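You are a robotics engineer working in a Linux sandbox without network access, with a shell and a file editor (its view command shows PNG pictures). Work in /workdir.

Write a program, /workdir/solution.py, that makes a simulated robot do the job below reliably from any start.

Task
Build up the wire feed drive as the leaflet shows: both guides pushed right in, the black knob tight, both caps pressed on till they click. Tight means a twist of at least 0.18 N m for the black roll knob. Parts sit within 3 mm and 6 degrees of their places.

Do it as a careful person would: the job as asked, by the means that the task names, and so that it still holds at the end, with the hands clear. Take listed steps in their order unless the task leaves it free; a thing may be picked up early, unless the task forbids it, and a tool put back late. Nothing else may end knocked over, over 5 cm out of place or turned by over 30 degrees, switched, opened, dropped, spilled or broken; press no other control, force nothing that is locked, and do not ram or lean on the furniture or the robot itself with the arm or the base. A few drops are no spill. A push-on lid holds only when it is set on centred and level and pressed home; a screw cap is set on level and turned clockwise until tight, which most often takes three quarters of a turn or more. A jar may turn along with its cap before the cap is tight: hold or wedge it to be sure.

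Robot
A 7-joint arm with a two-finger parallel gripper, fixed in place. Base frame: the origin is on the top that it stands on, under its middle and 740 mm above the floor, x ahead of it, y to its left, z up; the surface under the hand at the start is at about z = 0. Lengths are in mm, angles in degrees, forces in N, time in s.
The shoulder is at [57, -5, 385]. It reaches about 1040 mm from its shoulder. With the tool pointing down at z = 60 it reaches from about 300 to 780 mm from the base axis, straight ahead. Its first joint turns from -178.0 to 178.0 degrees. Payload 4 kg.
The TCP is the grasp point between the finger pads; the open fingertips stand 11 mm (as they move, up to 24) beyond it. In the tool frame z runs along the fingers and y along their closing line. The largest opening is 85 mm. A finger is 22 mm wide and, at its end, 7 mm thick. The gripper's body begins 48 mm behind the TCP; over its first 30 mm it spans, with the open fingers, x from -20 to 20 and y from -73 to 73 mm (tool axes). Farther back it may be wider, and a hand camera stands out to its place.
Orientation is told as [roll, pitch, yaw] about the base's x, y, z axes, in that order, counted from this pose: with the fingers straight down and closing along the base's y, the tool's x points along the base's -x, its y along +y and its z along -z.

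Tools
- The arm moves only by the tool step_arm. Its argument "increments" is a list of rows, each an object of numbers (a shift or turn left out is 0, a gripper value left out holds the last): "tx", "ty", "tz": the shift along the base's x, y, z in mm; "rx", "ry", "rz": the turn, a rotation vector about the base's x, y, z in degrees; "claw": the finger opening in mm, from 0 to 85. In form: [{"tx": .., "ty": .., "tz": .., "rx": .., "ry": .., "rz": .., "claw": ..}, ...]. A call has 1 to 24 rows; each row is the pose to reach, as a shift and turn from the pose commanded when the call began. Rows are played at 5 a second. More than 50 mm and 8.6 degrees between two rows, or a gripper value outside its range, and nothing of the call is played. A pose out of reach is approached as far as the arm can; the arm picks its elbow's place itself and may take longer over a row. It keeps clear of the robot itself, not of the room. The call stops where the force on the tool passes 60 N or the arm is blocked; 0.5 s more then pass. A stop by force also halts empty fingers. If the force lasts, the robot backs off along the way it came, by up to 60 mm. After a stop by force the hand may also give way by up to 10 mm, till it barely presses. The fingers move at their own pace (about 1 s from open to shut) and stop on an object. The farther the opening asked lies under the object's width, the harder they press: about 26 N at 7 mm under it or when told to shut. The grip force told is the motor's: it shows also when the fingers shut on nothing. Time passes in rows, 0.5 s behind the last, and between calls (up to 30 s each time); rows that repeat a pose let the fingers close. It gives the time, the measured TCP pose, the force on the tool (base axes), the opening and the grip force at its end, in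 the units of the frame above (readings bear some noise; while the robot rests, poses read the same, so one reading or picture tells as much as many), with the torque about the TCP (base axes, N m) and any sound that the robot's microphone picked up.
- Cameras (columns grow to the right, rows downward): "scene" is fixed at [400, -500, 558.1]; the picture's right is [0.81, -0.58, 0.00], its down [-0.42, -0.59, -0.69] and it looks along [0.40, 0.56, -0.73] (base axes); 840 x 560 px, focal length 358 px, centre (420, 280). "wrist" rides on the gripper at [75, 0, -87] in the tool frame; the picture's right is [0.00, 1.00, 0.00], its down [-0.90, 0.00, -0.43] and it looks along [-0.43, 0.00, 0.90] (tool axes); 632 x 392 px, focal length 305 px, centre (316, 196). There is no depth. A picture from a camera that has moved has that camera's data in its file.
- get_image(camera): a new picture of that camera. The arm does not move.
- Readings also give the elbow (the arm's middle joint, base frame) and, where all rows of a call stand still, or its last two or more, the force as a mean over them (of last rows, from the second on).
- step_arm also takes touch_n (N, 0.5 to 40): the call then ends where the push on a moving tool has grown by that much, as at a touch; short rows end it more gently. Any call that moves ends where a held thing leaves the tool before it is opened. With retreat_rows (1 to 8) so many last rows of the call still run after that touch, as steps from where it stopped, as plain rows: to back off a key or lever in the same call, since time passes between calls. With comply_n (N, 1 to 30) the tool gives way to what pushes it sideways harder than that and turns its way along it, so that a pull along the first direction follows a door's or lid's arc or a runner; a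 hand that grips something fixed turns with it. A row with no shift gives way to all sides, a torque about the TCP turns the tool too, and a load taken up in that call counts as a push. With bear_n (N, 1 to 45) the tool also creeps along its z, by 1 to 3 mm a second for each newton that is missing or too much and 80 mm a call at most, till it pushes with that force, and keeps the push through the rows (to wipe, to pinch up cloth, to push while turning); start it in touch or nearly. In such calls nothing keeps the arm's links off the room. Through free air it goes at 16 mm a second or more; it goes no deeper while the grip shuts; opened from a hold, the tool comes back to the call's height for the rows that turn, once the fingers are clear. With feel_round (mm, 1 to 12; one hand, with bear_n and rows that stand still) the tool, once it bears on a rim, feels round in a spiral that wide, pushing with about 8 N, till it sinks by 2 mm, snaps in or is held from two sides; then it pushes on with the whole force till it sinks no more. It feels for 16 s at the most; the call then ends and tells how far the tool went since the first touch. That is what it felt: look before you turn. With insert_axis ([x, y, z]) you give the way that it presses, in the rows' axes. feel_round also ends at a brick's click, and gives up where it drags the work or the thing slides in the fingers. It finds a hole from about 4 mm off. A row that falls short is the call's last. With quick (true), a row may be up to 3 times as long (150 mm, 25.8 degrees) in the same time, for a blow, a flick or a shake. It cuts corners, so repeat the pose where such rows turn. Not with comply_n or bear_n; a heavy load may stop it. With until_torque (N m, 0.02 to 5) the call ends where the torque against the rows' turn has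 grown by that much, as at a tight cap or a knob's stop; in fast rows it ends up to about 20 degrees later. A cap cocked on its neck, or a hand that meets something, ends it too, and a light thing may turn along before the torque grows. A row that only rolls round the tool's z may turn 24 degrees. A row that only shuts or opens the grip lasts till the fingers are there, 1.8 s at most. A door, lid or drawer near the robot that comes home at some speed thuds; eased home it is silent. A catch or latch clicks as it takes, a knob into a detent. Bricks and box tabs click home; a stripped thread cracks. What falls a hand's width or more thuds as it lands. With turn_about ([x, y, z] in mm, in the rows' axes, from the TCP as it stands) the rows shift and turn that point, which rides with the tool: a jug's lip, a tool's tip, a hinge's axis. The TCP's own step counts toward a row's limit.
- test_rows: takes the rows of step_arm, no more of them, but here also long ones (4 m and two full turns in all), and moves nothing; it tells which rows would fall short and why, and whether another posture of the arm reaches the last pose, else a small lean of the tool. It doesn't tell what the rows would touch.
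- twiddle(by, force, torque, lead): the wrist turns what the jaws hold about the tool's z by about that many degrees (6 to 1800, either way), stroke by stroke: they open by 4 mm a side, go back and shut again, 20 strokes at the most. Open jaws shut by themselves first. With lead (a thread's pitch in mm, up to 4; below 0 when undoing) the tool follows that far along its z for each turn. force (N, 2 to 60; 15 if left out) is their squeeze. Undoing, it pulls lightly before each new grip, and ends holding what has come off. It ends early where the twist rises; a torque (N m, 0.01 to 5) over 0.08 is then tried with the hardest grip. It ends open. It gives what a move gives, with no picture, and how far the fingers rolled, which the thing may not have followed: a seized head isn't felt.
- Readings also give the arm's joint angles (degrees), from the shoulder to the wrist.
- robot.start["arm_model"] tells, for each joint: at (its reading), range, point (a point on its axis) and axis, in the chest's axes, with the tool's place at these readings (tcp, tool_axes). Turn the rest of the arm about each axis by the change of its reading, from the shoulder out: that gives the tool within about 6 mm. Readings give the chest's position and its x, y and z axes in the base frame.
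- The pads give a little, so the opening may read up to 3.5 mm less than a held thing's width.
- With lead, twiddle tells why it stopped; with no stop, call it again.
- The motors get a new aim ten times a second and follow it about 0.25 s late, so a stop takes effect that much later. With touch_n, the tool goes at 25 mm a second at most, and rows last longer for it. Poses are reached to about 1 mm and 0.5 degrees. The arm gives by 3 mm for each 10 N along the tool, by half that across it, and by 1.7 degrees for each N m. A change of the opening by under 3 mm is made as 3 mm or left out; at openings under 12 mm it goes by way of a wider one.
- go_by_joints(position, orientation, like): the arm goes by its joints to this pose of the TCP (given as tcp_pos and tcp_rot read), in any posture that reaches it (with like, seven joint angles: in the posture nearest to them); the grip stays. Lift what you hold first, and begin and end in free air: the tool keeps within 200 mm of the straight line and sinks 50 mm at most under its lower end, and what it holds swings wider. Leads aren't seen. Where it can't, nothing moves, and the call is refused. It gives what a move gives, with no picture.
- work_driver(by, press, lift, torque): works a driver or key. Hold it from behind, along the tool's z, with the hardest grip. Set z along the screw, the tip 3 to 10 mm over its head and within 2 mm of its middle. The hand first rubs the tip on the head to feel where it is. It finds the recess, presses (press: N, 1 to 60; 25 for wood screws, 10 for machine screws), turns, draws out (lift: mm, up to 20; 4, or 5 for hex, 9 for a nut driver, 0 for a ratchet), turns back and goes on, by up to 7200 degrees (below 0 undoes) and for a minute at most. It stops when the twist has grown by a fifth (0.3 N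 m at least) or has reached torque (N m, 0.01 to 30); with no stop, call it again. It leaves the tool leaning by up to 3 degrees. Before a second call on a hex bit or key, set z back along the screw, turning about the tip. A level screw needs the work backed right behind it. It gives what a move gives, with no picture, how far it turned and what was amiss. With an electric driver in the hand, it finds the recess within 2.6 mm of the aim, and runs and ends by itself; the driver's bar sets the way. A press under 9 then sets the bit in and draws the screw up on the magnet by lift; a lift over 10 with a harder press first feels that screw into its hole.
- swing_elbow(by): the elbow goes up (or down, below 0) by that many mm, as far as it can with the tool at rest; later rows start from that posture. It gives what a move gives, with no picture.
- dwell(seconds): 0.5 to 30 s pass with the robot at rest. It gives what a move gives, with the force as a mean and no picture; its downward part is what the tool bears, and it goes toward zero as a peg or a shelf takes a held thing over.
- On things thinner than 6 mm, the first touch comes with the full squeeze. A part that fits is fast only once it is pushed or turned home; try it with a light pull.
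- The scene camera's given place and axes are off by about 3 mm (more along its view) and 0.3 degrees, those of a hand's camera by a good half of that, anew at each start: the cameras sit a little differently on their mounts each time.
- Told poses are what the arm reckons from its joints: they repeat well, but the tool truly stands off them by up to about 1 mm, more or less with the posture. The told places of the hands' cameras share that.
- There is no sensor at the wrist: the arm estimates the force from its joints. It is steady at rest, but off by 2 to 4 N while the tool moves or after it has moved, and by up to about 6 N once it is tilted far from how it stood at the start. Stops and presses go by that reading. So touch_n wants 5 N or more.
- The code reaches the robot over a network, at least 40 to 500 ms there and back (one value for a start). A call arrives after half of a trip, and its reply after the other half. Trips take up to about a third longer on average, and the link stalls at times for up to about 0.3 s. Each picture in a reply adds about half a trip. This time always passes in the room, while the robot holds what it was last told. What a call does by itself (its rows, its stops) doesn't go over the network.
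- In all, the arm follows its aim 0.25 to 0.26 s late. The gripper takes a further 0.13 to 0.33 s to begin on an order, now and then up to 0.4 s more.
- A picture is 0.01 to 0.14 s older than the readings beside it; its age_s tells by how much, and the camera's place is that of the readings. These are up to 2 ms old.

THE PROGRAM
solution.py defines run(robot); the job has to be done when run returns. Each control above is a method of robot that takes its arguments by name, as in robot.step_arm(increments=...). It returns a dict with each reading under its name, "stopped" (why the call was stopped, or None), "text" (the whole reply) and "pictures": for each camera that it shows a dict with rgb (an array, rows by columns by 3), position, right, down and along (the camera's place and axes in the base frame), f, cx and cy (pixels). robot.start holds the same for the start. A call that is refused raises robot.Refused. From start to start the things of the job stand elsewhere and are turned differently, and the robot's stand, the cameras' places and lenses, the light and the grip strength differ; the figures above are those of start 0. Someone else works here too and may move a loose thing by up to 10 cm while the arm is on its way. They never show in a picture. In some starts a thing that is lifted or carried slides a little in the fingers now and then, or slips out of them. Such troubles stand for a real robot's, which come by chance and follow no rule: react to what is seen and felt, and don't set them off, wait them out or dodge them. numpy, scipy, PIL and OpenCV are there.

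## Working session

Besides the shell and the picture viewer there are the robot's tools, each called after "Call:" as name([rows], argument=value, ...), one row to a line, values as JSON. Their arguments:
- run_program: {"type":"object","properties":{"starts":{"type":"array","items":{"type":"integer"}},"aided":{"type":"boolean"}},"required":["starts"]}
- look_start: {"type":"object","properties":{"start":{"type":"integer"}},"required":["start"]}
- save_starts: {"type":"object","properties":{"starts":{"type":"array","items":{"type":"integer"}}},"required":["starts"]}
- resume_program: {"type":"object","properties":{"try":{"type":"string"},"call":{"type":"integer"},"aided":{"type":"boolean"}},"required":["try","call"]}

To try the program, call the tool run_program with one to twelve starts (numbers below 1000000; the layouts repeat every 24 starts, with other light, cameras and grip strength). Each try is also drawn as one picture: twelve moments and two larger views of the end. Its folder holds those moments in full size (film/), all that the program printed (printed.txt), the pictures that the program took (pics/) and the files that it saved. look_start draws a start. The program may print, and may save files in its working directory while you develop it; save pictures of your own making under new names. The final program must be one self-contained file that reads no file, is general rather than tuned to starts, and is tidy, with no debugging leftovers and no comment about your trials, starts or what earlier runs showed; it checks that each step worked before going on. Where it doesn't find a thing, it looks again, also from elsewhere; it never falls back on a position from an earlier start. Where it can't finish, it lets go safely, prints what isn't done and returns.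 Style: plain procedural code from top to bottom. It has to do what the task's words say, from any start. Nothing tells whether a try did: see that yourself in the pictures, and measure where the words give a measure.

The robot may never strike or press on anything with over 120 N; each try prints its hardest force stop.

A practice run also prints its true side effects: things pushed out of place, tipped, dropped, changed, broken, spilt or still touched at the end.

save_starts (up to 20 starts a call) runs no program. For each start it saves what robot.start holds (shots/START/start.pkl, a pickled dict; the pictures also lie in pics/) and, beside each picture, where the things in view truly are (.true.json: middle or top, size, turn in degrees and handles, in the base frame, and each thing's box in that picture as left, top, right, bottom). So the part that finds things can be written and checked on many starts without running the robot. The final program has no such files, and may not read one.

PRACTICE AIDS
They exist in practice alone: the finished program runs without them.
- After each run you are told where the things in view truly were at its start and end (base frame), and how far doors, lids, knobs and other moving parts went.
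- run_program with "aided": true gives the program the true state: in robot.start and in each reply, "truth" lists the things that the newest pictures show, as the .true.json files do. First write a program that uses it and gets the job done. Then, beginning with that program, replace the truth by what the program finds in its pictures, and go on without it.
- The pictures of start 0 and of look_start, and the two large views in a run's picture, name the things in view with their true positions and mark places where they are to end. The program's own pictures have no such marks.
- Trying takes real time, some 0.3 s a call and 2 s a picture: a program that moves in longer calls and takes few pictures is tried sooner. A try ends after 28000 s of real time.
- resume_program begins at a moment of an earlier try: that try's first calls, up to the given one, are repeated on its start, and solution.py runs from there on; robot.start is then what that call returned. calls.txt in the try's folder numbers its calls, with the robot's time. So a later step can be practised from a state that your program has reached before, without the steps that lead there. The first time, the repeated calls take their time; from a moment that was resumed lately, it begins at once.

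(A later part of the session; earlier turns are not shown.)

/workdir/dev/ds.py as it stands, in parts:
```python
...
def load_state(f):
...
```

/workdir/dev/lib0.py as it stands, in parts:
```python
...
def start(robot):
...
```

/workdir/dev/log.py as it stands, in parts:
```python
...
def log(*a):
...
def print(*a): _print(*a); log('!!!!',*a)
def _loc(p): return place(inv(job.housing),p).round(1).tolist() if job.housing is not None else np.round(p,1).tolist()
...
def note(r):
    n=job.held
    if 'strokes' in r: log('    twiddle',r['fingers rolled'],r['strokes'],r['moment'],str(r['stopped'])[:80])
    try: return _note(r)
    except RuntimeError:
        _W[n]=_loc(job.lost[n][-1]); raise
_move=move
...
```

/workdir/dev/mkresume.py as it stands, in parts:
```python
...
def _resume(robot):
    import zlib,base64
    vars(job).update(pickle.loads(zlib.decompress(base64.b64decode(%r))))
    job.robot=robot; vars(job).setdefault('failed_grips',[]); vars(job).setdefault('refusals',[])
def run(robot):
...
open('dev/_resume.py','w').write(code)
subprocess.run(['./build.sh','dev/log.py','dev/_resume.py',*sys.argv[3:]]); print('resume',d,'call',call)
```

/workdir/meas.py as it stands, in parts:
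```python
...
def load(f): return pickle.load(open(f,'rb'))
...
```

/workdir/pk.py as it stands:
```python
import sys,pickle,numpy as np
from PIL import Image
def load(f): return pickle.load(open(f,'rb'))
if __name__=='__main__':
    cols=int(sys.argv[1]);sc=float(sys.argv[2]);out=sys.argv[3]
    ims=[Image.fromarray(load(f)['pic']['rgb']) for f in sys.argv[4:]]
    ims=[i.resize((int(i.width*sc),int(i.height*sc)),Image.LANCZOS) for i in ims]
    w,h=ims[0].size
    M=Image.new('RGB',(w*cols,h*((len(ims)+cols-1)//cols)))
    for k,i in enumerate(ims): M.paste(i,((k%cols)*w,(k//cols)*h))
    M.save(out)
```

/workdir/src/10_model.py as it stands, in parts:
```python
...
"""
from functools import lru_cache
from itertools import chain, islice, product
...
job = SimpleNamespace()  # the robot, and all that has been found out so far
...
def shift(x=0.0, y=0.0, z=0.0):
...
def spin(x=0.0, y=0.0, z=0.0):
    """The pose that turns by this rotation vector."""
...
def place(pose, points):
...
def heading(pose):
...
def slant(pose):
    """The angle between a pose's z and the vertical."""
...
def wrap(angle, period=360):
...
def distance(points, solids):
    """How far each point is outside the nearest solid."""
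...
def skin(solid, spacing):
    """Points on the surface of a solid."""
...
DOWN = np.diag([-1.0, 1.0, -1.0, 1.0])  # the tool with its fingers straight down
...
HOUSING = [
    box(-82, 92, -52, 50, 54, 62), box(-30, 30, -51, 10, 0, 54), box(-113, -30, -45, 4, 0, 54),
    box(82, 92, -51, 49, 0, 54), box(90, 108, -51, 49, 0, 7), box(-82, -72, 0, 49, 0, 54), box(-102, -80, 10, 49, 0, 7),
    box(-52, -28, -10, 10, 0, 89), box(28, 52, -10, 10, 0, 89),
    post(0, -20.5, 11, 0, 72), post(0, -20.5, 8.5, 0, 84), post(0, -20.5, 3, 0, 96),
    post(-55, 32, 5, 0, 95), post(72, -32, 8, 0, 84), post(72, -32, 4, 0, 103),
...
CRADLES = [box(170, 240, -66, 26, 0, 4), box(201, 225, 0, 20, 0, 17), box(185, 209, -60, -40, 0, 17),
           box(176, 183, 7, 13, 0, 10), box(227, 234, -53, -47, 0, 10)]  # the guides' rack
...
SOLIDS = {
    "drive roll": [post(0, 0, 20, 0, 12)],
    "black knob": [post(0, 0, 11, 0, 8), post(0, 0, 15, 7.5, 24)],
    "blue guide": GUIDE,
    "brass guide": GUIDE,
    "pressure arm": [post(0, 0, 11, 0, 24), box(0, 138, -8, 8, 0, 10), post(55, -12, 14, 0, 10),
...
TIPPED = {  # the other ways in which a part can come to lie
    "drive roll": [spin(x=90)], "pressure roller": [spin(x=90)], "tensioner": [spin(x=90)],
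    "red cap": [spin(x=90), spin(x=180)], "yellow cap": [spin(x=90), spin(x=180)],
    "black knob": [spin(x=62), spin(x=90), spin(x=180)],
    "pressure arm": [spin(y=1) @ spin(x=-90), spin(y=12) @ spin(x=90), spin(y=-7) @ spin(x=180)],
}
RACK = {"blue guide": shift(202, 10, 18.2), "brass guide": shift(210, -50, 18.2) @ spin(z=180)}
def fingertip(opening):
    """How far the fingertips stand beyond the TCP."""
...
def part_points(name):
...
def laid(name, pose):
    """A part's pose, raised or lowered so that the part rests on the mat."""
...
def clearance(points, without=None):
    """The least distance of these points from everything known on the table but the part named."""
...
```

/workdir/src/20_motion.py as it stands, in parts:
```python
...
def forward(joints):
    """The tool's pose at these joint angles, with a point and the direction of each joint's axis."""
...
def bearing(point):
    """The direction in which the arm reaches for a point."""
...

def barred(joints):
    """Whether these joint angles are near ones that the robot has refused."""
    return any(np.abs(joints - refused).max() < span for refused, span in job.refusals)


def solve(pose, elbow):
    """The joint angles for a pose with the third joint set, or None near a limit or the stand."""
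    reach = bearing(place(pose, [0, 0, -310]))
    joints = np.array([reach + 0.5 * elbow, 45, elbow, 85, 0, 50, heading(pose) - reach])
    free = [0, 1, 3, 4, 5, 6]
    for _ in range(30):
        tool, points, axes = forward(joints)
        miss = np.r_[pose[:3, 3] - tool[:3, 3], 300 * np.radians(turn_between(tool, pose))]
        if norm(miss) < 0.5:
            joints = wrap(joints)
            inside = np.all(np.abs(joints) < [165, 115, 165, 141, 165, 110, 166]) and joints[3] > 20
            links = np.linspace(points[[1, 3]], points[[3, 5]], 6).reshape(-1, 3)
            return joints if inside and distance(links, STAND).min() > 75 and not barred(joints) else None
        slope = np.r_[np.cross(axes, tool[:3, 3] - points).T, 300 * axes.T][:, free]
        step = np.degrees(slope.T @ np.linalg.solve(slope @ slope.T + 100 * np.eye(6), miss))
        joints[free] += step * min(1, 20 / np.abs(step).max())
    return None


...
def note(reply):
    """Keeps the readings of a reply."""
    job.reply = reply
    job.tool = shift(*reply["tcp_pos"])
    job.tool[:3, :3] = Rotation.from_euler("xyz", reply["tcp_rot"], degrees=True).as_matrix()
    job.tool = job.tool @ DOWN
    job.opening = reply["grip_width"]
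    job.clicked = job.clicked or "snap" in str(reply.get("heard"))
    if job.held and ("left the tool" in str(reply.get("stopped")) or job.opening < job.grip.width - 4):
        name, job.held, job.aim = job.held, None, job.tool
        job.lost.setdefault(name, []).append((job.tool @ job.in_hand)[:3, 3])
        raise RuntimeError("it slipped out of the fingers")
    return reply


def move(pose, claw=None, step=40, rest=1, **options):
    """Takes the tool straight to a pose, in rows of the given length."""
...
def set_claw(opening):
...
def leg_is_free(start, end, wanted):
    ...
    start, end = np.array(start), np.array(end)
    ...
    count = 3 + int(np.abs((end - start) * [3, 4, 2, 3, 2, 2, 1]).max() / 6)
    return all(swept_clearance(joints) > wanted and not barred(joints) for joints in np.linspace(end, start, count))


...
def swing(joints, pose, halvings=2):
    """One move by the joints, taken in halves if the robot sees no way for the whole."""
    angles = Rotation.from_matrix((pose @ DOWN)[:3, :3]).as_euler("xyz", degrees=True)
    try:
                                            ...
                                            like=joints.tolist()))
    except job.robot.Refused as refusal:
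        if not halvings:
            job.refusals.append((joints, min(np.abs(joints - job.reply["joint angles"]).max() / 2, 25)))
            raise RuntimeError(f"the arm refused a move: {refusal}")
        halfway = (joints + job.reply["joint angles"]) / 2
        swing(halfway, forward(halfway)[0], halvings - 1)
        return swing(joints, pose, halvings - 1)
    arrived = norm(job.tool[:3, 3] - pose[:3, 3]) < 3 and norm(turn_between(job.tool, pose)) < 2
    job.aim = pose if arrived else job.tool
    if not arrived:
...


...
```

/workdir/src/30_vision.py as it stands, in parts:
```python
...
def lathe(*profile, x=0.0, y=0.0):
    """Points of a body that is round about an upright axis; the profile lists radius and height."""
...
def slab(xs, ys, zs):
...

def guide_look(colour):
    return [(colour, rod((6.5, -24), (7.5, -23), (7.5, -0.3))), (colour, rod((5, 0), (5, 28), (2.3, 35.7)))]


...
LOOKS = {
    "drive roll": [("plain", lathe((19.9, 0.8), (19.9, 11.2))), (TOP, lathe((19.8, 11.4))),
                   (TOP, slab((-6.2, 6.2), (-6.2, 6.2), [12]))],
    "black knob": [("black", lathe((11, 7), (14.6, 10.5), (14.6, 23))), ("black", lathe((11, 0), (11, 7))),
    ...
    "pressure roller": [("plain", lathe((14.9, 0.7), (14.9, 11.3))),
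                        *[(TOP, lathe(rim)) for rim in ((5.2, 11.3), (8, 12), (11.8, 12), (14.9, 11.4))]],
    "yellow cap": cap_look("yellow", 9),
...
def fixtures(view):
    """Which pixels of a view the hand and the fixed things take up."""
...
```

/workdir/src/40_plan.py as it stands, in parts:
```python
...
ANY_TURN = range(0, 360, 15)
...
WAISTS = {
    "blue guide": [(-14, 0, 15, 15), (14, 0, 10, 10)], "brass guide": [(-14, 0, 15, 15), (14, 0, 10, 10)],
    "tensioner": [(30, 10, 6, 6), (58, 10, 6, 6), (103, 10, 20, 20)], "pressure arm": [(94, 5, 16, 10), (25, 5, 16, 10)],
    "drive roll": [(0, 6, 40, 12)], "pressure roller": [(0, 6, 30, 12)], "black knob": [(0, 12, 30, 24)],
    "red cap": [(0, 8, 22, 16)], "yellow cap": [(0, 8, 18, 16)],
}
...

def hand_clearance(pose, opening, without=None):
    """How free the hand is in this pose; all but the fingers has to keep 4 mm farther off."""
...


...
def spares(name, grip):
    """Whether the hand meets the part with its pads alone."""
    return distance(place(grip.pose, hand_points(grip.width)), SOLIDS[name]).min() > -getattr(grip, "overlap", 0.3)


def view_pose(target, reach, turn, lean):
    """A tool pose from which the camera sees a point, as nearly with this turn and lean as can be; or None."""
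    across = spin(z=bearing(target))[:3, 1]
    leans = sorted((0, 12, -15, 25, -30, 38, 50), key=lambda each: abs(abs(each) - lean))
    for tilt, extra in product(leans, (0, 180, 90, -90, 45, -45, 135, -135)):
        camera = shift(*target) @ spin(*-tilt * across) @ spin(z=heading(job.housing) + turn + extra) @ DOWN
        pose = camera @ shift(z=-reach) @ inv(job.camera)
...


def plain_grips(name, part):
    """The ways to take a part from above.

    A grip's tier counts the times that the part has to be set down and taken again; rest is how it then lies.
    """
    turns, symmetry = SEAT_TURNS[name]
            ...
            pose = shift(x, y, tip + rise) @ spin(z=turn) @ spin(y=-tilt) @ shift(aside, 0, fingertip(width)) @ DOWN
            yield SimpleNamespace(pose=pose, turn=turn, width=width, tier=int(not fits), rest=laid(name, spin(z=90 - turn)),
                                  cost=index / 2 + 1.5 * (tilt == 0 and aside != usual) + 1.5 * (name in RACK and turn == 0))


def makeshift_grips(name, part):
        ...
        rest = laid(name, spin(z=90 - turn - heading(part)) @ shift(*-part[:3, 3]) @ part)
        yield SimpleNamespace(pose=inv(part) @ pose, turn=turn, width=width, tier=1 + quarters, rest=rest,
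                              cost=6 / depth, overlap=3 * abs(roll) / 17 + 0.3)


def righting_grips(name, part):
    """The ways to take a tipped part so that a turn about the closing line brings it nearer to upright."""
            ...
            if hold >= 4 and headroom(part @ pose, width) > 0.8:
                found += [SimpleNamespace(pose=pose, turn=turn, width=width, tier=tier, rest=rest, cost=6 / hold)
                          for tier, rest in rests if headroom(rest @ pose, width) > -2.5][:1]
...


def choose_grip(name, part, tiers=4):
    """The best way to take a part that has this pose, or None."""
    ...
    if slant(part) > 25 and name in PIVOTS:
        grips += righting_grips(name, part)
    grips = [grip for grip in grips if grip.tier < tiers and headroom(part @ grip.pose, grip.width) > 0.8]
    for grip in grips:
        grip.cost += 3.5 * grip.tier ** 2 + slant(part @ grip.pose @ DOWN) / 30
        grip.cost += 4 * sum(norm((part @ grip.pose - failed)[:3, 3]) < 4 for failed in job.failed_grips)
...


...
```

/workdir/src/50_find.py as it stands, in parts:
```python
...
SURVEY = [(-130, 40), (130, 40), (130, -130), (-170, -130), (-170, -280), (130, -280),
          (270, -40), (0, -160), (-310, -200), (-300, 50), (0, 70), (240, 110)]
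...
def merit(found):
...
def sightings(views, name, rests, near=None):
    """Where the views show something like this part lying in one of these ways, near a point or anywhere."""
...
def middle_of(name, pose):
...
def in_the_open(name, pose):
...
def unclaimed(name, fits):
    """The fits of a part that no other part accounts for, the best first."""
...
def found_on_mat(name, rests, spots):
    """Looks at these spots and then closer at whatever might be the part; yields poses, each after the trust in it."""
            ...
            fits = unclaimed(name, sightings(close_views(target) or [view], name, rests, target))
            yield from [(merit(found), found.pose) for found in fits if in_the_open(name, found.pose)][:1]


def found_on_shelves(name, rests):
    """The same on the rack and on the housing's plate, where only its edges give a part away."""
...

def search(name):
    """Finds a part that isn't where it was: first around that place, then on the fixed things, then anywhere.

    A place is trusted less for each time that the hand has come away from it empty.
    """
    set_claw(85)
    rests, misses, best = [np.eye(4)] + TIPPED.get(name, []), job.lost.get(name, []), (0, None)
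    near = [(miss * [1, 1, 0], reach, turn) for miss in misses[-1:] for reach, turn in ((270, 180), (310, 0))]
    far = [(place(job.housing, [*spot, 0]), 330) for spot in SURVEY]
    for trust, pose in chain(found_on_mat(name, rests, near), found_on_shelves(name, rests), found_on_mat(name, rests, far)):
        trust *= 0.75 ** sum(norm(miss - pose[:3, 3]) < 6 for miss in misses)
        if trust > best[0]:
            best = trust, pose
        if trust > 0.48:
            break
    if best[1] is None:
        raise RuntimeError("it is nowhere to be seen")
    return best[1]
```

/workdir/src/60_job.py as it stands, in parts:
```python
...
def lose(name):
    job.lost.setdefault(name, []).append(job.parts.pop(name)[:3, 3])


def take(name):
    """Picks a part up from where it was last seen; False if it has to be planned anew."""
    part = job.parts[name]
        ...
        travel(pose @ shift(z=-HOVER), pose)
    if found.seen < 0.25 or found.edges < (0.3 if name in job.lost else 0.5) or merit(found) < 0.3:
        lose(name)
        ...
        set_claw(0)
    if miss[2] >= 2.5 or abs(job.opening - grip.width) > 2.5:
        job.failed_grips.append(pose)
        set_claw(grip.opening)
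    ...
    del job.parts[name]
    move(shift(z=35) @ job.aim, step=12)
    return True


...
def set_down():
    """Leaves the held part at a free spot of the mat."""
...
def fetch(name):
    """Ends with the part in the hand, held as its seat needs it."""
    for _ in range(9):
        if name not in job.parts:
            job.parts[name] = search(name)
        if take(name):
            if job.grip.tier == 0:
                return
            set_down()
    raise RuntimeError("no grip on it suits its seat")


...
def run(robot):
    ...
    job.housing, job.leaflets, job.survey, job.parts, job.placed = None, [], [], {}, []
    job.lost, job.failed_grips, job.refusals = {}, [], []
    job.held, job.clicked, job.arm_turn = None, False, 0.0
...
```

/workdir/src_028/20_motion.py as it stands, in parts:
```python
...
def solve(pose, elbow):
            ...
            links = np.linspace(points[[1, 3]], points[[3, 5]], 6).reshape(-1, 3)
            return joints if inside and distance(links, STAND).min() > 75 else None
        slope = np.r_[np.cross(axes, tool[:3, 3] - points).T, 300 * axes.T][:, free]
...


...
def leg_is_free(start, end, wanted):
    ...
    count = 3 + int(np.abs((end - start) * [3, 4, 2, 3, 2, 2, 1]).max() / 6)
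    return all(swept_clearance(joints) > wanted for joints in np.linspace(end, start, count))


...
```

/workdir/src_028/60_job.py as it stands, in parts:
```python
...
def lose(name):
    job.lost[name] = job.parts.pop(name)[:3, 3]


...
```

View /tmp/a.png

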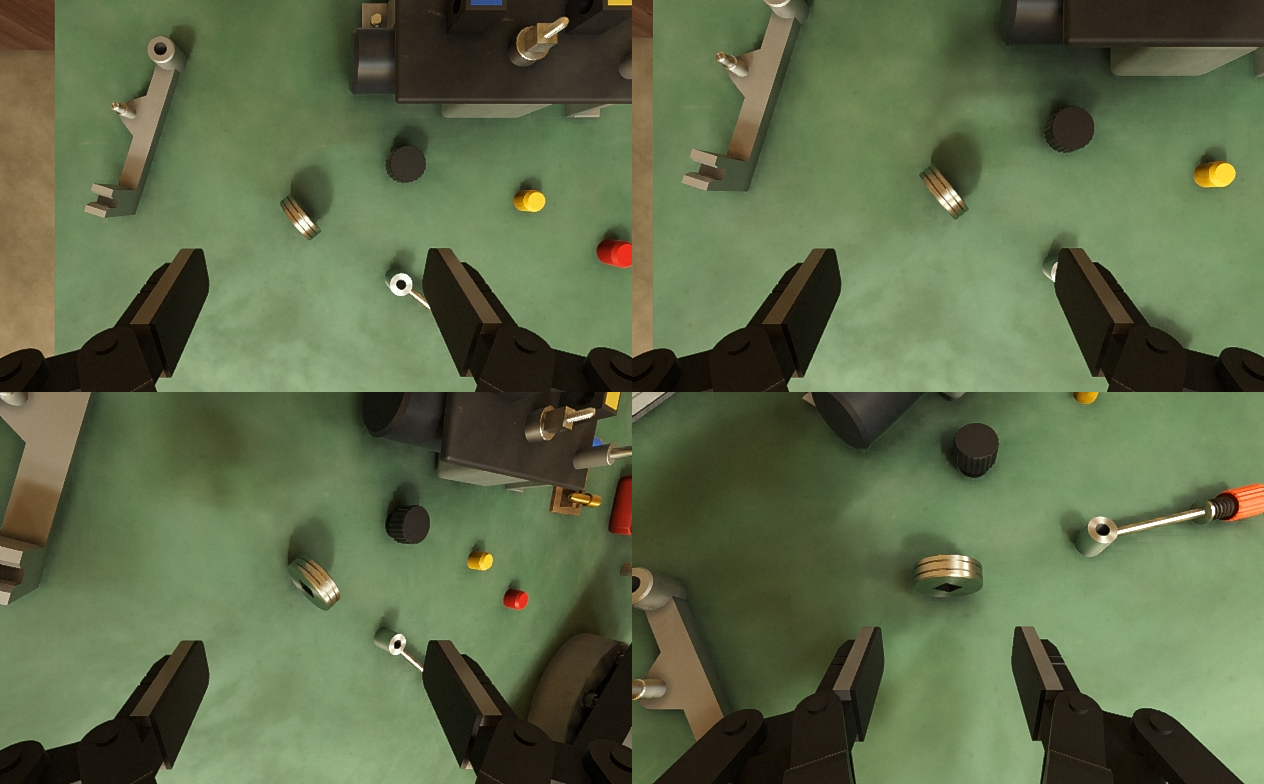

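```bash
cd /workdir && sed -n '820,856p;1006,1035p;1096,1120p' runs/031_start62/log.txt | cut -c1-200; python pk.py 2 1 /tmp/a.png runs/031_start62/p489.pkl runs/031_start62/p490.pkl
```

```text
TAKE drive roll t4196 cpu1151
  grip tier=1 turn270 w40 tilt43 room41.9 open54 at [-147.5, -131.7, 19.8] slant90
  look p450 t4212.6 H[-196.1, -170.3, 70.4] F[0.7, -0.9, -0.2] w54.4  
  examine drive roll seen1.00 edges0.31 col0.53 ap1.00 moved [-1.9  0. ] 0 
    move {'touch_n': 8} to [-167.2, -146.2, 30.7] t4216.9 H[-167.5, -145.8, 30.7] F[-0.2, 0.0, 0.3] w54.4  
SET_DOWN t4220 cpu1152
    swing [42, 72, 0, 69, 31, 78, 26] t4232.1 H[-148.2, -127.2, 54.8] F[0.7, 0.1, -1.6] w39.6  
    move {'touch_n': 6} to [-148.3, -127.1, 19.7] t4235.1 H[-148.8, -126.9, 27.3] F[1.6, -0.6, -0.9] w39.6  stopped in row 12: TOUCH; the commanded pose now lies on the row's lin
TAKE drive roll t4238 cpu1153
  grip tier=0 turn240 w40 tilt0 room16.7 open54 at [-140.0, -120.0, 0.0] slant0
  look p451 t4247.5 H[-140.5, -119.7, 79.1] F[-0.2, -0.4, -0.3] w54.0  
  examine drive roll seen1.00 edges0.78 col0.93 ap1.00 moved [0.7 0.8] -38 
TAKE drive roll t4248 cpu1155
  grip tier=0 turn285 w40 tilt0 room26.1 open54 at [-141.1, -119.9, 0.0] slant0
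  look p452 t4251.9 H[-141.9, -119.5, 79.2] F[0.1, 0.0, -1.0] w54.0  
  examine drive roll seen1.00 edges0.78 col0.92 ap1.00 moved [0.3 0.1] 1 
    move {'touch_n': 8} to [-141.1, -119.6, 23.8] t4257.1 H[-141.2, -119.4, 23.6] F[0.1, 0.2, 0.0] w54.0  
PUT_ON_PIN drive roll t4261 cpu1157
    swing [16, 49, -1, 109, 1, 22, 43] t4262.2 H[-102.6, -91.5, 59.0] F[0.0, -0.5, -1.7] w40.0  
    swing [15, 40, -1, 108, 2, 32, 43] t4263.6 H[-103.0, -91.9, 133.8] F[-0.8, -1.0, -1.2] w40.0  
    swing [-1, 37, -1, 116, 1, 27, 60] t4265.3 H[-0.1, -20.0, 133.2] F[1.2, -0.9, -1.4] w39.6  
  look p453 t4265.3 H[-0.1, -20.0, 133.2] F[1.2, -0.9, -1.4] w39.6  
  INHAND drive roll seen0.81 edges0.75 col0.99 ap0.09 [1.28 0.19 0.  ] [ 0.   0.  -3.9] 
  bearings 2 seen0.65 edges0.94 col0.99 ap1.00 [ 0.11 -0.3   0.43] turn 0.00
    move {'touch_n': 8} to [0.1, -20.5, 122.1] t4268.5 H[-0.0, -20.6, 122.1] F[1.3, -0.8, -0.1] w39.6  
    move {'touch_n': 8} to [0.1, -20.4, 93.6] t4271.9 H[0.1, -20.1, 97.1] F[-0.5, 0.3, 0.0] w39.6  stopped in row 13: TOUCH; the commanded pose now lies on the row's lin
    move {} to [0.1, -20.1, 129.6] t4274.6 H[-0.6, -20.2, 129.3] F[0.6, -0.7, -3.1] w39.6  
    swing [-1, 37, 0, 116, 0, 28, 56] t4275.5 H[0.2, -20.8, 133.5] F[0.0, -0.5, -1.0] w39.6  
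  look p454 t4275.5 H[0.2, -20.8, 133.5] F[0.0, -0.5, -1.0] w39.6  
  INHAND drive roll seen0.80 edges0.75 col0.99 ap0.09 [ 1.3   0.23 -0.  ] [-0.   0.  -0.2] 
  bearings 2 seen0.66 edges0.93 col0.99 ap1.00 [-0.25  0.14  0.26] turn 0.00
    move {'touch_n': 8} to [0.1, -20.5, 122.1] t4278.9 H[0.4, -20.6, 122.2] F[-1.0, -0.7, -1.7] w39.6  
    move {'touch_n': 8} to [-0.1, -20.4, 93.6] t4282.3 H[0.1, -20.2, 96.7] F[-0.5, -0.5, 0.0] w39.6  stopped in row 13: TOUCH; the commanded pose now lies on the row's lin
  look p455 t4285.3 H[-0.3, -19.9, 151.6] F[0.6, 0.0, 0.2] w44.8  
  bearings 2 seen1.00 edges0.94 col1.00 ap1.00 [ 0.07  0.28 -0.72] turn 0.00
  SIGHTED drive roll seen1.00 edges0.84 col1.00 ap0.00 proud 0.5 yaw -1.8 
STATE 4 t 4285.3
MOUNT red cap t4800 cpu1170
TAKE red cap t4800 cpu1170
  grip tier=1 turn180 w22 tilt10 room39.7 open36 at [115.1, -167.0, -0.1] slant0
  look p475 t4845.9 H[97.0, -167.0, 81.3] F[0.4, -0.3, 0.0] w35.5  
  examine red cap seen1.00 edges0.76 col0.97 ap1.00 moved [ 1.9 -0.8] 0 
    move {'touch_n': 8} to [108.8, -167.7, 27.5] t4850.0 H[108.1, -167.8, 27.2] F[1.0, -0.1, -0.1] w35.5  
SET_DOWN t4853 cpu1179
    swing [12, 47, -5, 139, 42, 14, 99] t4888.9 H[128.9, -185.1, 62.7] F[1.7, -1.0, 0.2] w21.5  
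    swing [22, 48, 5, 136, -2, 12, 73] t4892.0 H[102.0, -196.2, 57.0] F[1.1, 0.6, 1.5] w21.5  
    swing [22, 48, 5, 136, -2, 12, 73] t4892.0 H[102.0, -196.2, 57.0] F[1.1, 0.6, 1.5] w21.5  
    swing [31, 48, 15, 134, -47, 11, 48] t4895.4 H[44.8, -178.8, 48.6] F[0.8, -0.6, -0.3] w21.5  
    swing FAILED from [31, 48, 15, 134, -47, 11, 48] to [41, 48, 25, 131, -93, 9, 24] [-20.0, -128.8, 57.2] at [31, 48, 15, 134, -47, 11, 48] [ -0.6 -19.3 -65.2] t4895.4 H[44.8, -178.8, 48.6] F[0.8, -
    swing [31, 48, 15, 134, -47, 11, 48] t4895.4 H[44.8, -178.8, 48.6] F[0.8, -0.6, -0.3] w21.5  
    swing FAILED from [22, 48, 5, 136, -2, 12, 73] to [41, 48, 25, 131, -93, 9, 24] [-20.0, -128.8, 57.2] at [31, 48, 15, 134, -47, 11, 48] [ -0.6 -19.3 -65.2] t4895.4 H[44.8, -178.8, 48.6] F[0.8, -0.
    swing [31, 48, 15, 134, -47, 11, 48] t4895.4 H[44.8, -178.8, 48.6] F[0.8, -0.6, -0.3] w21.5  
    swing FAILED from [3, 47, -14, 141, 85, 15, 126] to [41, 48, 25, 131, -93, 9, 24] [-20.0, -128.8, 57.2] at [31, 48, 15, 134, -47, 11, 48] [ -0.6 -19.3 -65.2] t4895.4 H[44.8, -178.8, 48.6] F[0.8, -
    swing [31, 48, 15, 134, -47, 11, 48] t4895.4 H[44.8, -178.8, 48.6] F[0.8, -0.6, -0.3] w21.5  
!!!! red cap: the arm refused a move: it found no way there; nothing moved
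STATE 10 t 4895.4
MOUNT red cap t4895 cpu1211
SET_DOWN t4897 cpu1211
    swing [24, 46, 0, 139, -22, -14, -11] t4901.4 H[-14.5, -162.0, 57.0] F[0.3, -1.4, -0.7] w21.5  
    move {'touch_n': 6} to [-14.8, -162.1, 22.2] t4904.5 H[-15.2, -161.8, 27.6] F[0.5, 0.8, 0.1] w21.5  stopped in row 12: TOUCH; the commanded pose now lies on the row's lin
SEARCH red cap t4908 cpu1212
  look p476 t4917.5 H[-20.1, -185.2, 159.0] F[-0.4, -1.2, -1.2] w85.1  
  sightings red cap 1 [([-20.4, -155.3, 0.0], 0, 'seen1.00 edges0.75 col0.99 ap1.00'), ([-20.5, -155.4, 0.0], 0, 'seen1.00 edges0.57 col0.99 ap1.00'), ([-24.8, -148.1, 11.0], 90, 'seen1.00 edges0.43 c
  look p477 t4920.5 H[-20.4, -185.4, 107.9] F[-0.4, -0.2, -0.6] w85.1  
  look p478 t4924.7 H[-66.9, -162.2, 101.8] F[1.2, -0.4, -0.2] w85.1  
  sightings red cap 2 [([-19.9, -155.1, -0.1], 0, 'seen1.00 edges0.75 col0.96 ap1.00'), ([-20.6, -154.9, -0.1], 0, 'seen1.00 edges0.55 col0.94 ap1.00'), ([-15.7, -159.3, 10.9], 90, 'seen1.00 edges0.49
  FOUND red cap [-19.9, -155.1, 9.5] slant0 p478
MOUNT yellow cap t5014 cpu1221
STRAIGHTEN_ARM t5014 cpu1221
TAKE yellow cap t5014 cpu1221
  grip tier=0 turn105 w18 tilt0 room31.6 open32 at [42.1, -122.5, 0.0] slant0
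  look p487 t5022.5 H[41.8, -122.8, 81.2] F[2.3, 0.6, -0.1] w31.4  
  examine yellow cap seen1.00 edges0.77 col1.00 ap1.00 moved [-0.4  0. ] 0 
    move {'touch_n': 8} to [41.7, -122.5, 26.3] t5026.7 H[41.8, -122.8, 26.2] F[1.3, 0.0, -0.2] w31.4  
PUT_ON_PIN yellow cap t5030 cpu1223
    swing FAILED from [7, 44, 0, 135, 7, 0, 136] to [3, 45, 0, 128, 0, 7, 132] [29.2, -80.5, 61.4] at [3, 45, 0, 128, 2, 6, 130] [ 0.1  0.1 -0.1] t5031.8 H[29.1, -80.6, 61.1] F[1.4, -1.0, -0.8] w0.0  
!!!! yellow cap: it slipped out of the fingers
STATE 13 t 5031.8
MOUNT yellow cap t5032 cpu1223
STRAIGHTEN_ARM t5032 cpu1223
SEARCH yellow cap t5032 cpu1223
  look p488 t5050.1 H[29.7, -110.5, 158.1] F[0.0, -1.2, -0.3] w85.1  
  sightings yellow cap 1 [([30.2, -60.5, 8.5], 90, 'seen1.00 edges0.85 col0.98 ap1.00'), ([20.1, -58.2, 8.5], 90, 'seen1.00 edges0.87 col0.95 ap1.00'), ([17.3, -69.4, 8.5], 90, 'seen1.00 edges0.78 col
  look p489 t5054.8 H[2.2, -78.0, 109.2] F[0.8, -0.7, -0.2] w85.1  
  look p490 t5056.3 H[2.3, -78.1, 109.3] F[0.8, -0.6, -0.2] w85.1  
  sightings yellow cap 2 [([31.0, -61.1, 8.6], 90, 'seen0.73 edges0.76 col0.79 ap1.00'), ([18.1, -70.4, 8.6], 90, 'seen0.76 edges0.71 col0.77 ap1.00'), ([18.4, -70.7, 8.6], 90, 'seen0.78 edges0.69 col
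  FOUND yellow cap [23.0, -66.5, 8.6] slant90 p490
TAKE yellow cap t5056 cpu1226
  grip tier=1 turn90 w18 tilt35 room-8.7 open25 at [31.0, -61.1, 8.6] slant90
!!!! yellow cap: the fingers can't get at it
STATE 14 t 5056.3
MOUNT yellow cap t5056 cpu1229
```

View /tmp/a.png

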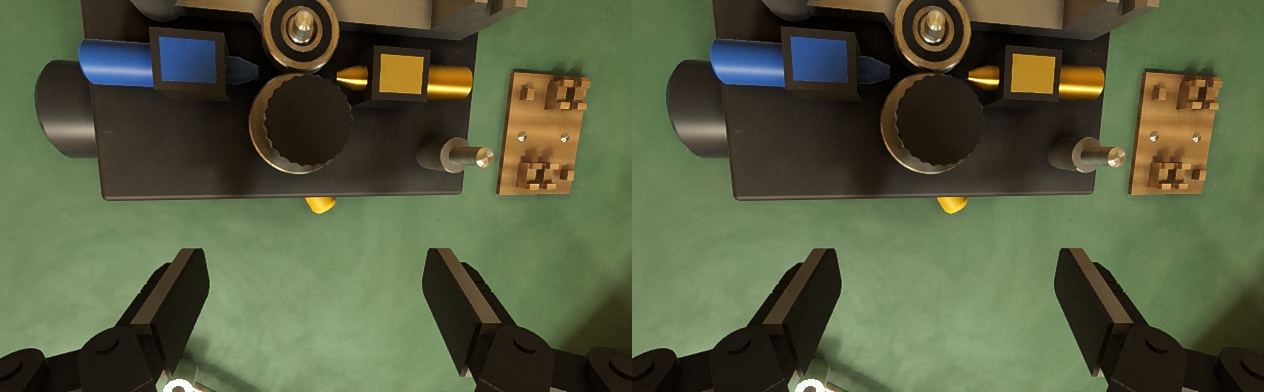

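```bash
cd /workdir && rm -rf src_031 && cp -r src src_031 && python - <<'EOF'
import re
def sub(f,a,b,n=1):
    s=open(f).read(); assert s.count(a)>=1,(f,a); assert n==0 or s.count(a)==n,(f,a,s.count(a)); open(f,'w').write(s.replace(a,b))
M,V,P,F,J,O='src/20_motion.py','src/30_vision.py','src/40_plan.py','src/50_find.py','src/60_job.py','src/10_model.py'
sub(O,'from functools import lru_cache','from functools import lru_cache, partial')
# motion
sub(M,'''def barred(joints):
    """Whether these joint angles are near ones that the robot has refused."""
    return any(np.abs(joints - refused).max() < span for refused, span in job.refusals)


''','')
sub(M,' > 75 and not barred(joints) else None',' > 75 else None')
sub(M,'> wanted and not barred(joints) for','> wanted for')
sub(M,'''    if job.held and ("left the tool" in str(reply.get("stopped")) or job.opening < job.grip.width - 4):
        name, job.held, job.aim = job.held, None, job.tool
        job.lost.setdefault(name, []).append((job.tool @ job.in_hand)[:3, 3])
''','''    if job.held and ("left the tool" in str(reply.get("stopped")) or job.opening < job.grip.width - job.grip.play - 4):
        job.lost[job.held] = (job.tool @ job.in_hand)[:3, 3]
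        job.held, job.aim = None, job.tool
''')
sub(M,'''    """One move by the joints, taken in halves if the robot sees no way for the whole."""''','''    """One move by the joints; if the robot sees no way for it, it is taken in halves, and at last in straight rows."""''')
sub(M,'''    except job.robot.Refused as refusal:
        if not halvings:
            job.refusals.append((joints, min(np.abs(joints - job.reply["joint angles"]).max() / 2, 25)))
            raise RuntimeError(f"the arm refused a move: {refusal}")
        halfway = (joints + job.reply["joint angles"]) / 2
        swing(halfway, forward(halfway)[0], halvings - 1)
        return swing(joints, pose, halvings - 1)
''','''    except job.robot.Refused:
        if halvings:
            halfway = (joints + job.reply["joint angles"]) / 2
            swing(halfway, forward(halfway)[0], halvings - 1)
            return swing(joints, pose, halvings - 1)
        reply = move(pose, step=15, rest=2)
''')
# vision
sub(V,'''    "drive roll": [("plain", lathe((19.9, 0.8), (19.9, 11.2))), (TOP, lathe((19.8, 11.4))),
                   (TOP, slab((-6.2, 6.2), (-6.2, 6.2), [12]))],''','''    "drive roll": [("plain", lathe((19.9, 0.8), (19.9, 11.2))),
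                   *both_faces(lathe((19.8, 11.4)), slab((-6.2, 6.2), (-6.2, 6.2), [12]))],''')
sub(V,'''*[(TOP, lathe(rim)) for rim in ((5.2, 11.3), (8, 12), (11.8, 12), (14.9, 11.4))]],''','''*both_faces(*map(lathe, ((5.2, 11.3), (8, 12), (11.8, 12), (14.9, 11.4))))],''')
sub(V,'''def guide_look(colour):''','''def both_faces(*rims):
    """The rims on the top of a wheel, and their twins on its underside."""
    return [(TOP, rim) for rim in rims] + [(UNDER, rim * [1, 1, -1] + [0, 0, 12]) for rim in rims]


def guide_look(colour):''')
# plan
sub(P,'''def hand_clearance(''','''# A grip's tier counts the times that the part has to be set down and taken again, and rest is how it then lies.
# The pads may overlap the part's solids a little, and the play is how much narrower the part may turn out to be.
new_grip = partial(SimpleNamespace, overlap=0.3, play=0)


def hand_clearance(''')
sub(P,'''}


# A grip's tier''','''}
# A grip's tier''')
sub(P,'-getattr(grip, "overlap", 0.3)','-grip.overlap')
sub(P,'''    across = spin(z=bearing(target))[:3, 1]
    leans = sorted((0, 12, -15, 25, -30, 38, 50), key=lambda each: abs(abs(each) - lean))
    for tilt, extra in product(leans, (0, 180, 90, -90, 45, -45, 135, -135)):
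        camera''','''    leans = [(0, 0), (12, 0), (15, 180), (25, 0), (30, 180), (38, 0), (22, 90), (22, -90), (50, 0)]
    leans.sort(key=lambda each: abs(each[0] - lean))
    for (tilt, side), extra in product(leans, (0, 180, 90, -90, 45, -45, 135, -135)):
        across = spin(z=bearing(target) + side)[:3, 1]
        camera''')
sub(P,'''    """The ways to take a part from above.

    A grip's tier counts the times that the part has to be set down and taken again; rest is how it then lies.
    """''','''    """The ways to take a part from above."""''')
sub(P,'''            yield SimpleNamespace(pose=pose, turn=turn, width=width, tier=int(not fits), rest=laid(name, spin(z=90 - turn)),
                                  cost=index / 2 + 1.5 * (tilt == 0 and aside != usual) + 1.5 * (name in RACK and turn == 0))
''','''            cost = index / 2 + 1.5 * (tilt == 0 and aside != usual) + 1.5 * (name in RACK and turn == 0)
            yield new_grip(pose=pose, turn=turn, width=width, tier=int(not fits), rest=laid(name, spin(z=90 - turn)),
                           cost=cost)
''')
sub(P,'''        yield SimpleNamespace(pose=inv(part) @ pose, turn=turn, width=width, tier=1 + quarters, rest=rest,
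                              cost=6 / depth, overlap=3 * abs(roll) / 17 + 0.3)
''','''        yield new_grip(pose=inv(part) @ pose, turn=turn, width=width, tier=1 + quarters, rest=rest,
                       cost=6 / depth, overlap=3 * abs(roll) / 17 + 0.3)


def skewed_grips(name, part):
    """The ways to catch a part at any angle, for where there is no room to take it squarely."""
    points = place(part, np.vstack([skin(solid, 2.5) for solid in SOLIDS[name]]))
    for (x, z, *widths), turn in product(WAISTS[name], heading(job.housing) + np.array(ANY_TURN)):
        rest = laid(name, spin(z=90 - turn) @ shift(*-part[:3, 3]) @ part)
        for tilt, aside, depth in product((0, 15, -15, 30, -30, 45, -45), (0, 6, -6), (4, 0)):
            frame = shift(*place(part, [x, 0, z])) @ spin(z=turn) @ spin(y=tilt) @ shift(aside, 0, -depth)
            along, across, height = place(inv(frame), points).T
            across = across[(np.abs(along) < 11) & (height > 0)]
            width = round(np.ptp(across))
            if width < max(widths) + 18:
                pose = frame @ shift(0, (across.min() + across.max()) / 2, fingertip(width)) @ DOWN
                yield new_grip(pose=inv(part) @ pose, turn=turn, width=width, tier=3, rest=rest, overlap=1.5,
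                               cost=(abs(aside) - depth + width - max(widths)) / 4 - 15, play=width - min(widths))
''')
sub(P,'found += [SimpleNamespace(pose=pose','found += [new_grip(pose=pose')
sub(P,'''        grips += righting_grips(name, part)
''','''        grips += righting_grips(name, part)
    if tiers > 3 and clearance(place(part, part_points(name)), name) < 30:
        grips += skewed_grips(name, part)
''')
# find
sub(F,'''            yield from [(merit(found), found.pose) for found in fits if in_the_open(name, found.pose)][:1]''','''            yield from [(merit(found), found.pose) for found in fits if in_the_open(name, found.pose)][:4]''')
s=open(F).read(); i=s.index('def search(name)')
open(F,'w').write(s[:i]+'''def search(name):
    """Finds a part that isn't where it was: first around that place and on the fixed things, then anywhere.

    A pose is trusted less for each time that it has been tried before.
    """
    set_claw(85)
    rests, last = [np.eye(4)] + TIPPED.get(name, []), job.lost.setdefault(name, job.housing[:3, 3])
    near = [found_on_mat(name, rests, [(last * [1, 1, 0], 270), (last * [1, 1, 0], 310, 0)]), found_on_shelves(name, rests)]
    if distance(place(inv(job.housing), [last * [1, 1, 0]]), HOUSING + CRADLES)[0] < 12:
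        near.reverse()
    anywhere = found_on_mat(name, rests, [(place(job.housing, [*spot, 0]), 330) for spot in SURVEY])
    best = 0, None
    for finds, enough in ((chain(*near), 0.35), (anywhere, 0)):
        for trust, pose in finds:
            trust *= 0.75 ** sum(norm(tried - pose[:3, 3]) < 6 for tried in job.tried)
            if trust > best[0]:
                best = trust, pose
            if trust > 0.48:
                break
        if best[0] > enough:
            job.tried.append(best[1][:3, 3])
            return best[1]
    raise RuntimeError("it is nowhere to be seen")

''')
# job
sub(J,'''    job.lost.setdefault(name, []).append(job.parts.pop(name)[:3, 3])''','''    job.lost[name] = job.parts.pop(name)[:3, 3]''')
sub(J,'''def take(name):
    """Picks a part up from where it was last seen; False if it has to be planned anew."""''','''def take(name, least):
    """Picks a part up from where it was last seen, if its edges agree that well; False if it has to be planned anew."""''')
sub(J,'found.edges < (0.3 if name in job.lost else 0.5) or merit(found) < 0.3:','found.edges < least or merit(found) < 0.6 * least:')
sub(J,'''    if miss[2] >= 2.5 or abs(job.opening - grip.width) > 2.5:
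        job.failed_grips.append(pose)''','''    if miss[2] >= 2.5 or not -2.5 - grip.play < job.opening - grip.width < 2.5:
        job.failed_grips.append(part @ grip.pose)''')
sub(J,'''    move(shift(z=35) @ job.aim, step=12)
''','''    lifts = shift(z=35) @ job.aim, job.aim @ shift(z=-45)
    move(max(lifts, key=lambda lift: min(hand_clearance(lift, grip.width), 0)), step=12)
''')
sub(J,'''    for _ in range(9):
        if name not in job.parts:
            job.parts[name] = search(name)
        if take(name):
            if job.grip.tier == 0:
                return
            set_down()
''','''    least = 0.5
    for _ in range(9):
        if name not in job.parts:
            job.parts[name], least = search(name), 0.25
        if take(name, least):
            if job.grip.tier == 0:
                return
            set_down()
            least = 0.5
''')
sub(J,'job.lost, job.failed_grips, job.refusals = {}, [], []','job.lost, job.tried, job.failed_grips = {}, [], []')
sub('dev/log.py','_loc(job.lost[n][-1])','_loc(job.lost[n])')
sub('dev/mkresume.py',"vars(job).setdefault('refusals',[])","vars(job).setdefault('tried',[]); job.lost={k:(v[-1] if isinstance(v,list) else v) for k,v in job.lost.items()}")
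EOF
grep -n "near.reverse" -B3 src/50_find.py; cat mk.sh; sed -n 1,40p dev/t22.py
```

```text
204-    rests, last = [np.eye(4)] + TIPPED.get(name, []), job.lost.setdefault(name, job.housing[:3, 3])
205-    near = [found_on_mat(name, rests, [(last * [1, 1, 0], 270), (last * [1, 1, 0], 310, 0)]), found_on_shelves(name, rests)]
206-    if distance(place(inv(job.housing), [last * [1, 1, 0]]), HOUSING + CRADLES)[0] < 12:
207:        near.reverse()
#!/bin/bash
# usage: mk.sh devfile...  -> runs offline
cat src/[1-9]*.py dev/aid.py dev/ds.py "$@" > t_$$.py && OMP_NUM_THREADS=1 OPENBLAS_NUM_THREADS=1 python t_$$.py; rm t_$$.py
# usage: D=dir N=name P="22 23 25,26" 
d,n=os.environ['D'],os.environ['N']; ims=[]
for grp in os.environ['P'].split():
    vs=[load_state(f'{d}/p{int(k):03d}.pkl')[1] for k in grp.split(',')]
    job.lost={n:0}
    rests=[np.eye(4)]+TIPPED.get(n,[])
    t=time.time()
    fits=[]
    for rest in rests:
        turns=[0] if is_round(n,rest) else range(0,360,6)
        area=(job.housing,*TABLE)
        if 'A' in os.environ: area=(job.housing@shift(*eval(os.environ['A'])),(-70,70),(-70,70))
        rough=candidates(vs[0],LOOKS[n],laid(n,rest),turns,area,fixtures(vs[0]),spread=15 if 'A' in os.environ else 45)
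        for sc,p in rough:
            if sc>0.6*rough[0][0]:
                f=examine(vs,n,p,8); f.sc=sc; fits.append(f)
    fits.sort(key=merit,reverse=True)
    print(grp,'%.1fs'%(time.time()-t))
    for f in fits[:5]: print('    ',place(inv(job.housing),middle_of(n,f.pose)).round(1),'slant%.0f head%.0f'%(slant(f.pose),heading(inv(job.housing)@f.pose)),'sc%.2f'%f.sc,fs(f),'merit%.2f'%merit(f))
    for v in vs:
        if fits: ims.append(draw(v,LOOKS[n],fits[0].pose,3,int(os.environ.get('H',45))))
for v in vs: ims.append(cv2.resize(v.colours[LOOKS[n][0][0]].astype(np.float32),None,fx=.43,fy=.43))
tile(ims,5,'/tmp/a.png')
```

```bash
cd /workdir && python - <<'EOF'
def sub(f,a,b,n=1):
    s=open(f).read(); assert s.count(a)==n,(f,a,s.count(a)); open(f,'w').write(s.replace(a,b))
P='src/40_plan.py'
sub(P,'''                yield new_grip(pose=inv(part) @ pose, turn=turn, width=width, tier=3, rest=rest, overlap=1.5,
                               cost=(abs(aside) - depth + width - max(widths)) / 4 - 15, play=width - min(widths))''',
'''                yield new_grip(pose=inv(part) @ pose, turn=turn, width=width, tier=1 + round(slant(part) / 90), rest=rest,
                               cost=6 + (abs(aside) - depth + width - max(widths)) / 4, overlap=1.5, play=width - min(widths))''')
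sub('dev/t22.py','fixtures(vs[0]),spread','fixtures(vs[0]),"mat",spread')
EOF
grep -n "def load_state" -A14 dev/ds.py
cat > dev/t26.py <<'EOF'
d='runs/031_start62'
rec,v=load_state(d+'/p490.pkl'); job.failed_grips=[]; job.tried=[]; job.lost={'yellow cap':0}
job.reply={'joint angles':[3,45,0,128,2,6,130]}
s=pickle.load(open('shots/14/start.pkl','rb')) if os.path.exists('shots/14/start.pkl') else None
job.arm_model,job.chest=s['arm_model'],s['chest position']
n='yellow cap'
f=unclaimed(n,sightings([v],n,[np.eye(4)]+TIPPED[n],place(job.housing,[23,-66,0])))
for x in f[:4]:
    t=time.time(); g=choose_grip(n,x.pose)
    print(place(inv(job.housing),middle_of(n,x.pose)).round(1),'%.2f'%merit(x),'tier',g.tier,'w',g.width,'play',g.play,'room%.1f'%g.room,'tilt%.0f'%slant(x.pose@g.pose@DOWN),'turn',wrap(heading(inv(job.housing)@x.pose@g.pose)).round(),'%.1fs'%(time.time()-t))
EOF
ls shots | head -30 | tr '\n' ' '; ./mk.sh dev/t26.py; D=runs/031_start62 N="drive roll" P="11 12,13 43" ./mk.sh dev/t22.py
```

```text
22:def load_state(f):
23-    s=ld(f)
24-    if not hasattr(job,'mat'): job.mat=np.array([4.8,4.97,4.65])
25-    job.correction=s['correction']; job.offset=s.get('offset',np.eye(4)); job.camera=s.get('camera'); job.housing=s['housing']; job.parts=dict(s['parts']); job.tool=s['tool']; job.opening=s['opening']
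26-    job.lost={}; job.failed_grips=[]; job.refusals=[]; job.held=s['held']; job.in_hand=s['in_hand']; job.placed=s['placed']; job.arm_turn=s['arm_turn']; job.leaflets=s['leaflets']
27-    return s,view_of(s)
28-def fs(f): return f"seen{f.seen:.2f} edges{f.edges:.2f} col{f.colour:.2f} ap{f.apart:.2f}"
0 1 10 11 12 13 14 15 16 17 18 19 2 20 21 22 23 3 4 5 6 7 8 9 [ 23.  -66.5   8.6] 0.70 tier 2 w 23 play 7 room5.8 tilt30 turn -90.0 26.9s
[ 23.1 -66.6   8.6] 0.70 tier 2 w 23 play 7 room5.9 tilt30 turn -90.0 27.2s
[ 26.  -64.8   8.6] 0.67 tier 2 w 23 play 7 room5.9 tilt30 turn -90.0 26.7s
[ 26.  -64.8   8.6] 0.66 tier 2 w 24 play 8 room6.0 tilt30 turn -90.0 24.8s
11 4.8s
     [-151.8 -139.9   19.8] slant90 head-53 sc0.71 seen1.00 edges0.49 col0.70 ap1.00 merit0.52
     [-159.5 -130.6   19.8] slant90 head130 sc0.73 seen1.00 edges0.51 col0.61 ap0.96 merit0.45
     [-293.5  -56.6    6. ] slant0 head-16 sc0.57 seen1.00 edges0.17 col0.71 ap0.73 merit0.32
     [-67.4 -88.1   6. ] slant0 head-45 sc0.55 seen1.00 edges0.19 col0.53 ap1.00 merit0.32
     [-274.6   -4.1    6. ] slant0 head-34 sc0.56 seen1.00 edges0.18 col0.59 ap0.90 merit0.31
12,13 8.4s
     [-152.4 -135.3   19.8] slant90 head-52 sc0.72 seen1.00 edges0.34 col0.62 ap1.00 merit0.42
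     [-155.5 -132.1   19.8] slant90 head130 sc0.74 seen1.00 edges0.34 col0.59 ap0.99 merit0.39
     [-289.   -44.4    6. ] slant0 head-27 sc0.58 seen0.57 edges0.15 col0.84 ap0.68 merit0.30
     [-288.9  -43.4    6. ] slant0 head23 sc0.42 seen0.56 edges0.17 col0.84 ap0.66 merit0.30
     [-293.   -95.2   19.8] slant90 head-111 sc0.70 seen0.92 edges0.16 col0.71 ap0.68 merit0.30
43 5.0s
     [-60.8 -85.    6. ] slant0 head-29 sc0.76 seen1.00 edges0.29 col0.68 ap1.00 merit0.44
     [-64.6 -99.7  19.8] slant90 head-167 sc0.63 seen1.00 edges0.27 col0.67 ap0.77 merit0.35
     [-257.9   -3.6   19.8] slant90 head-69 sc0.61 seen0.64 edges0.21 col0.86 ap0.64 merit0.34
     [-285.4  -46.9    6. ] slant0 head-16 sc0.59 seen0.97 edges0.17 col0.84 ap0.63 merit0.34
     [-70.7 -87.2  19.8] slant90 head39 sc0.66 seen1.00 edges0.24 col0.68 ap0.73 merit0.33
```

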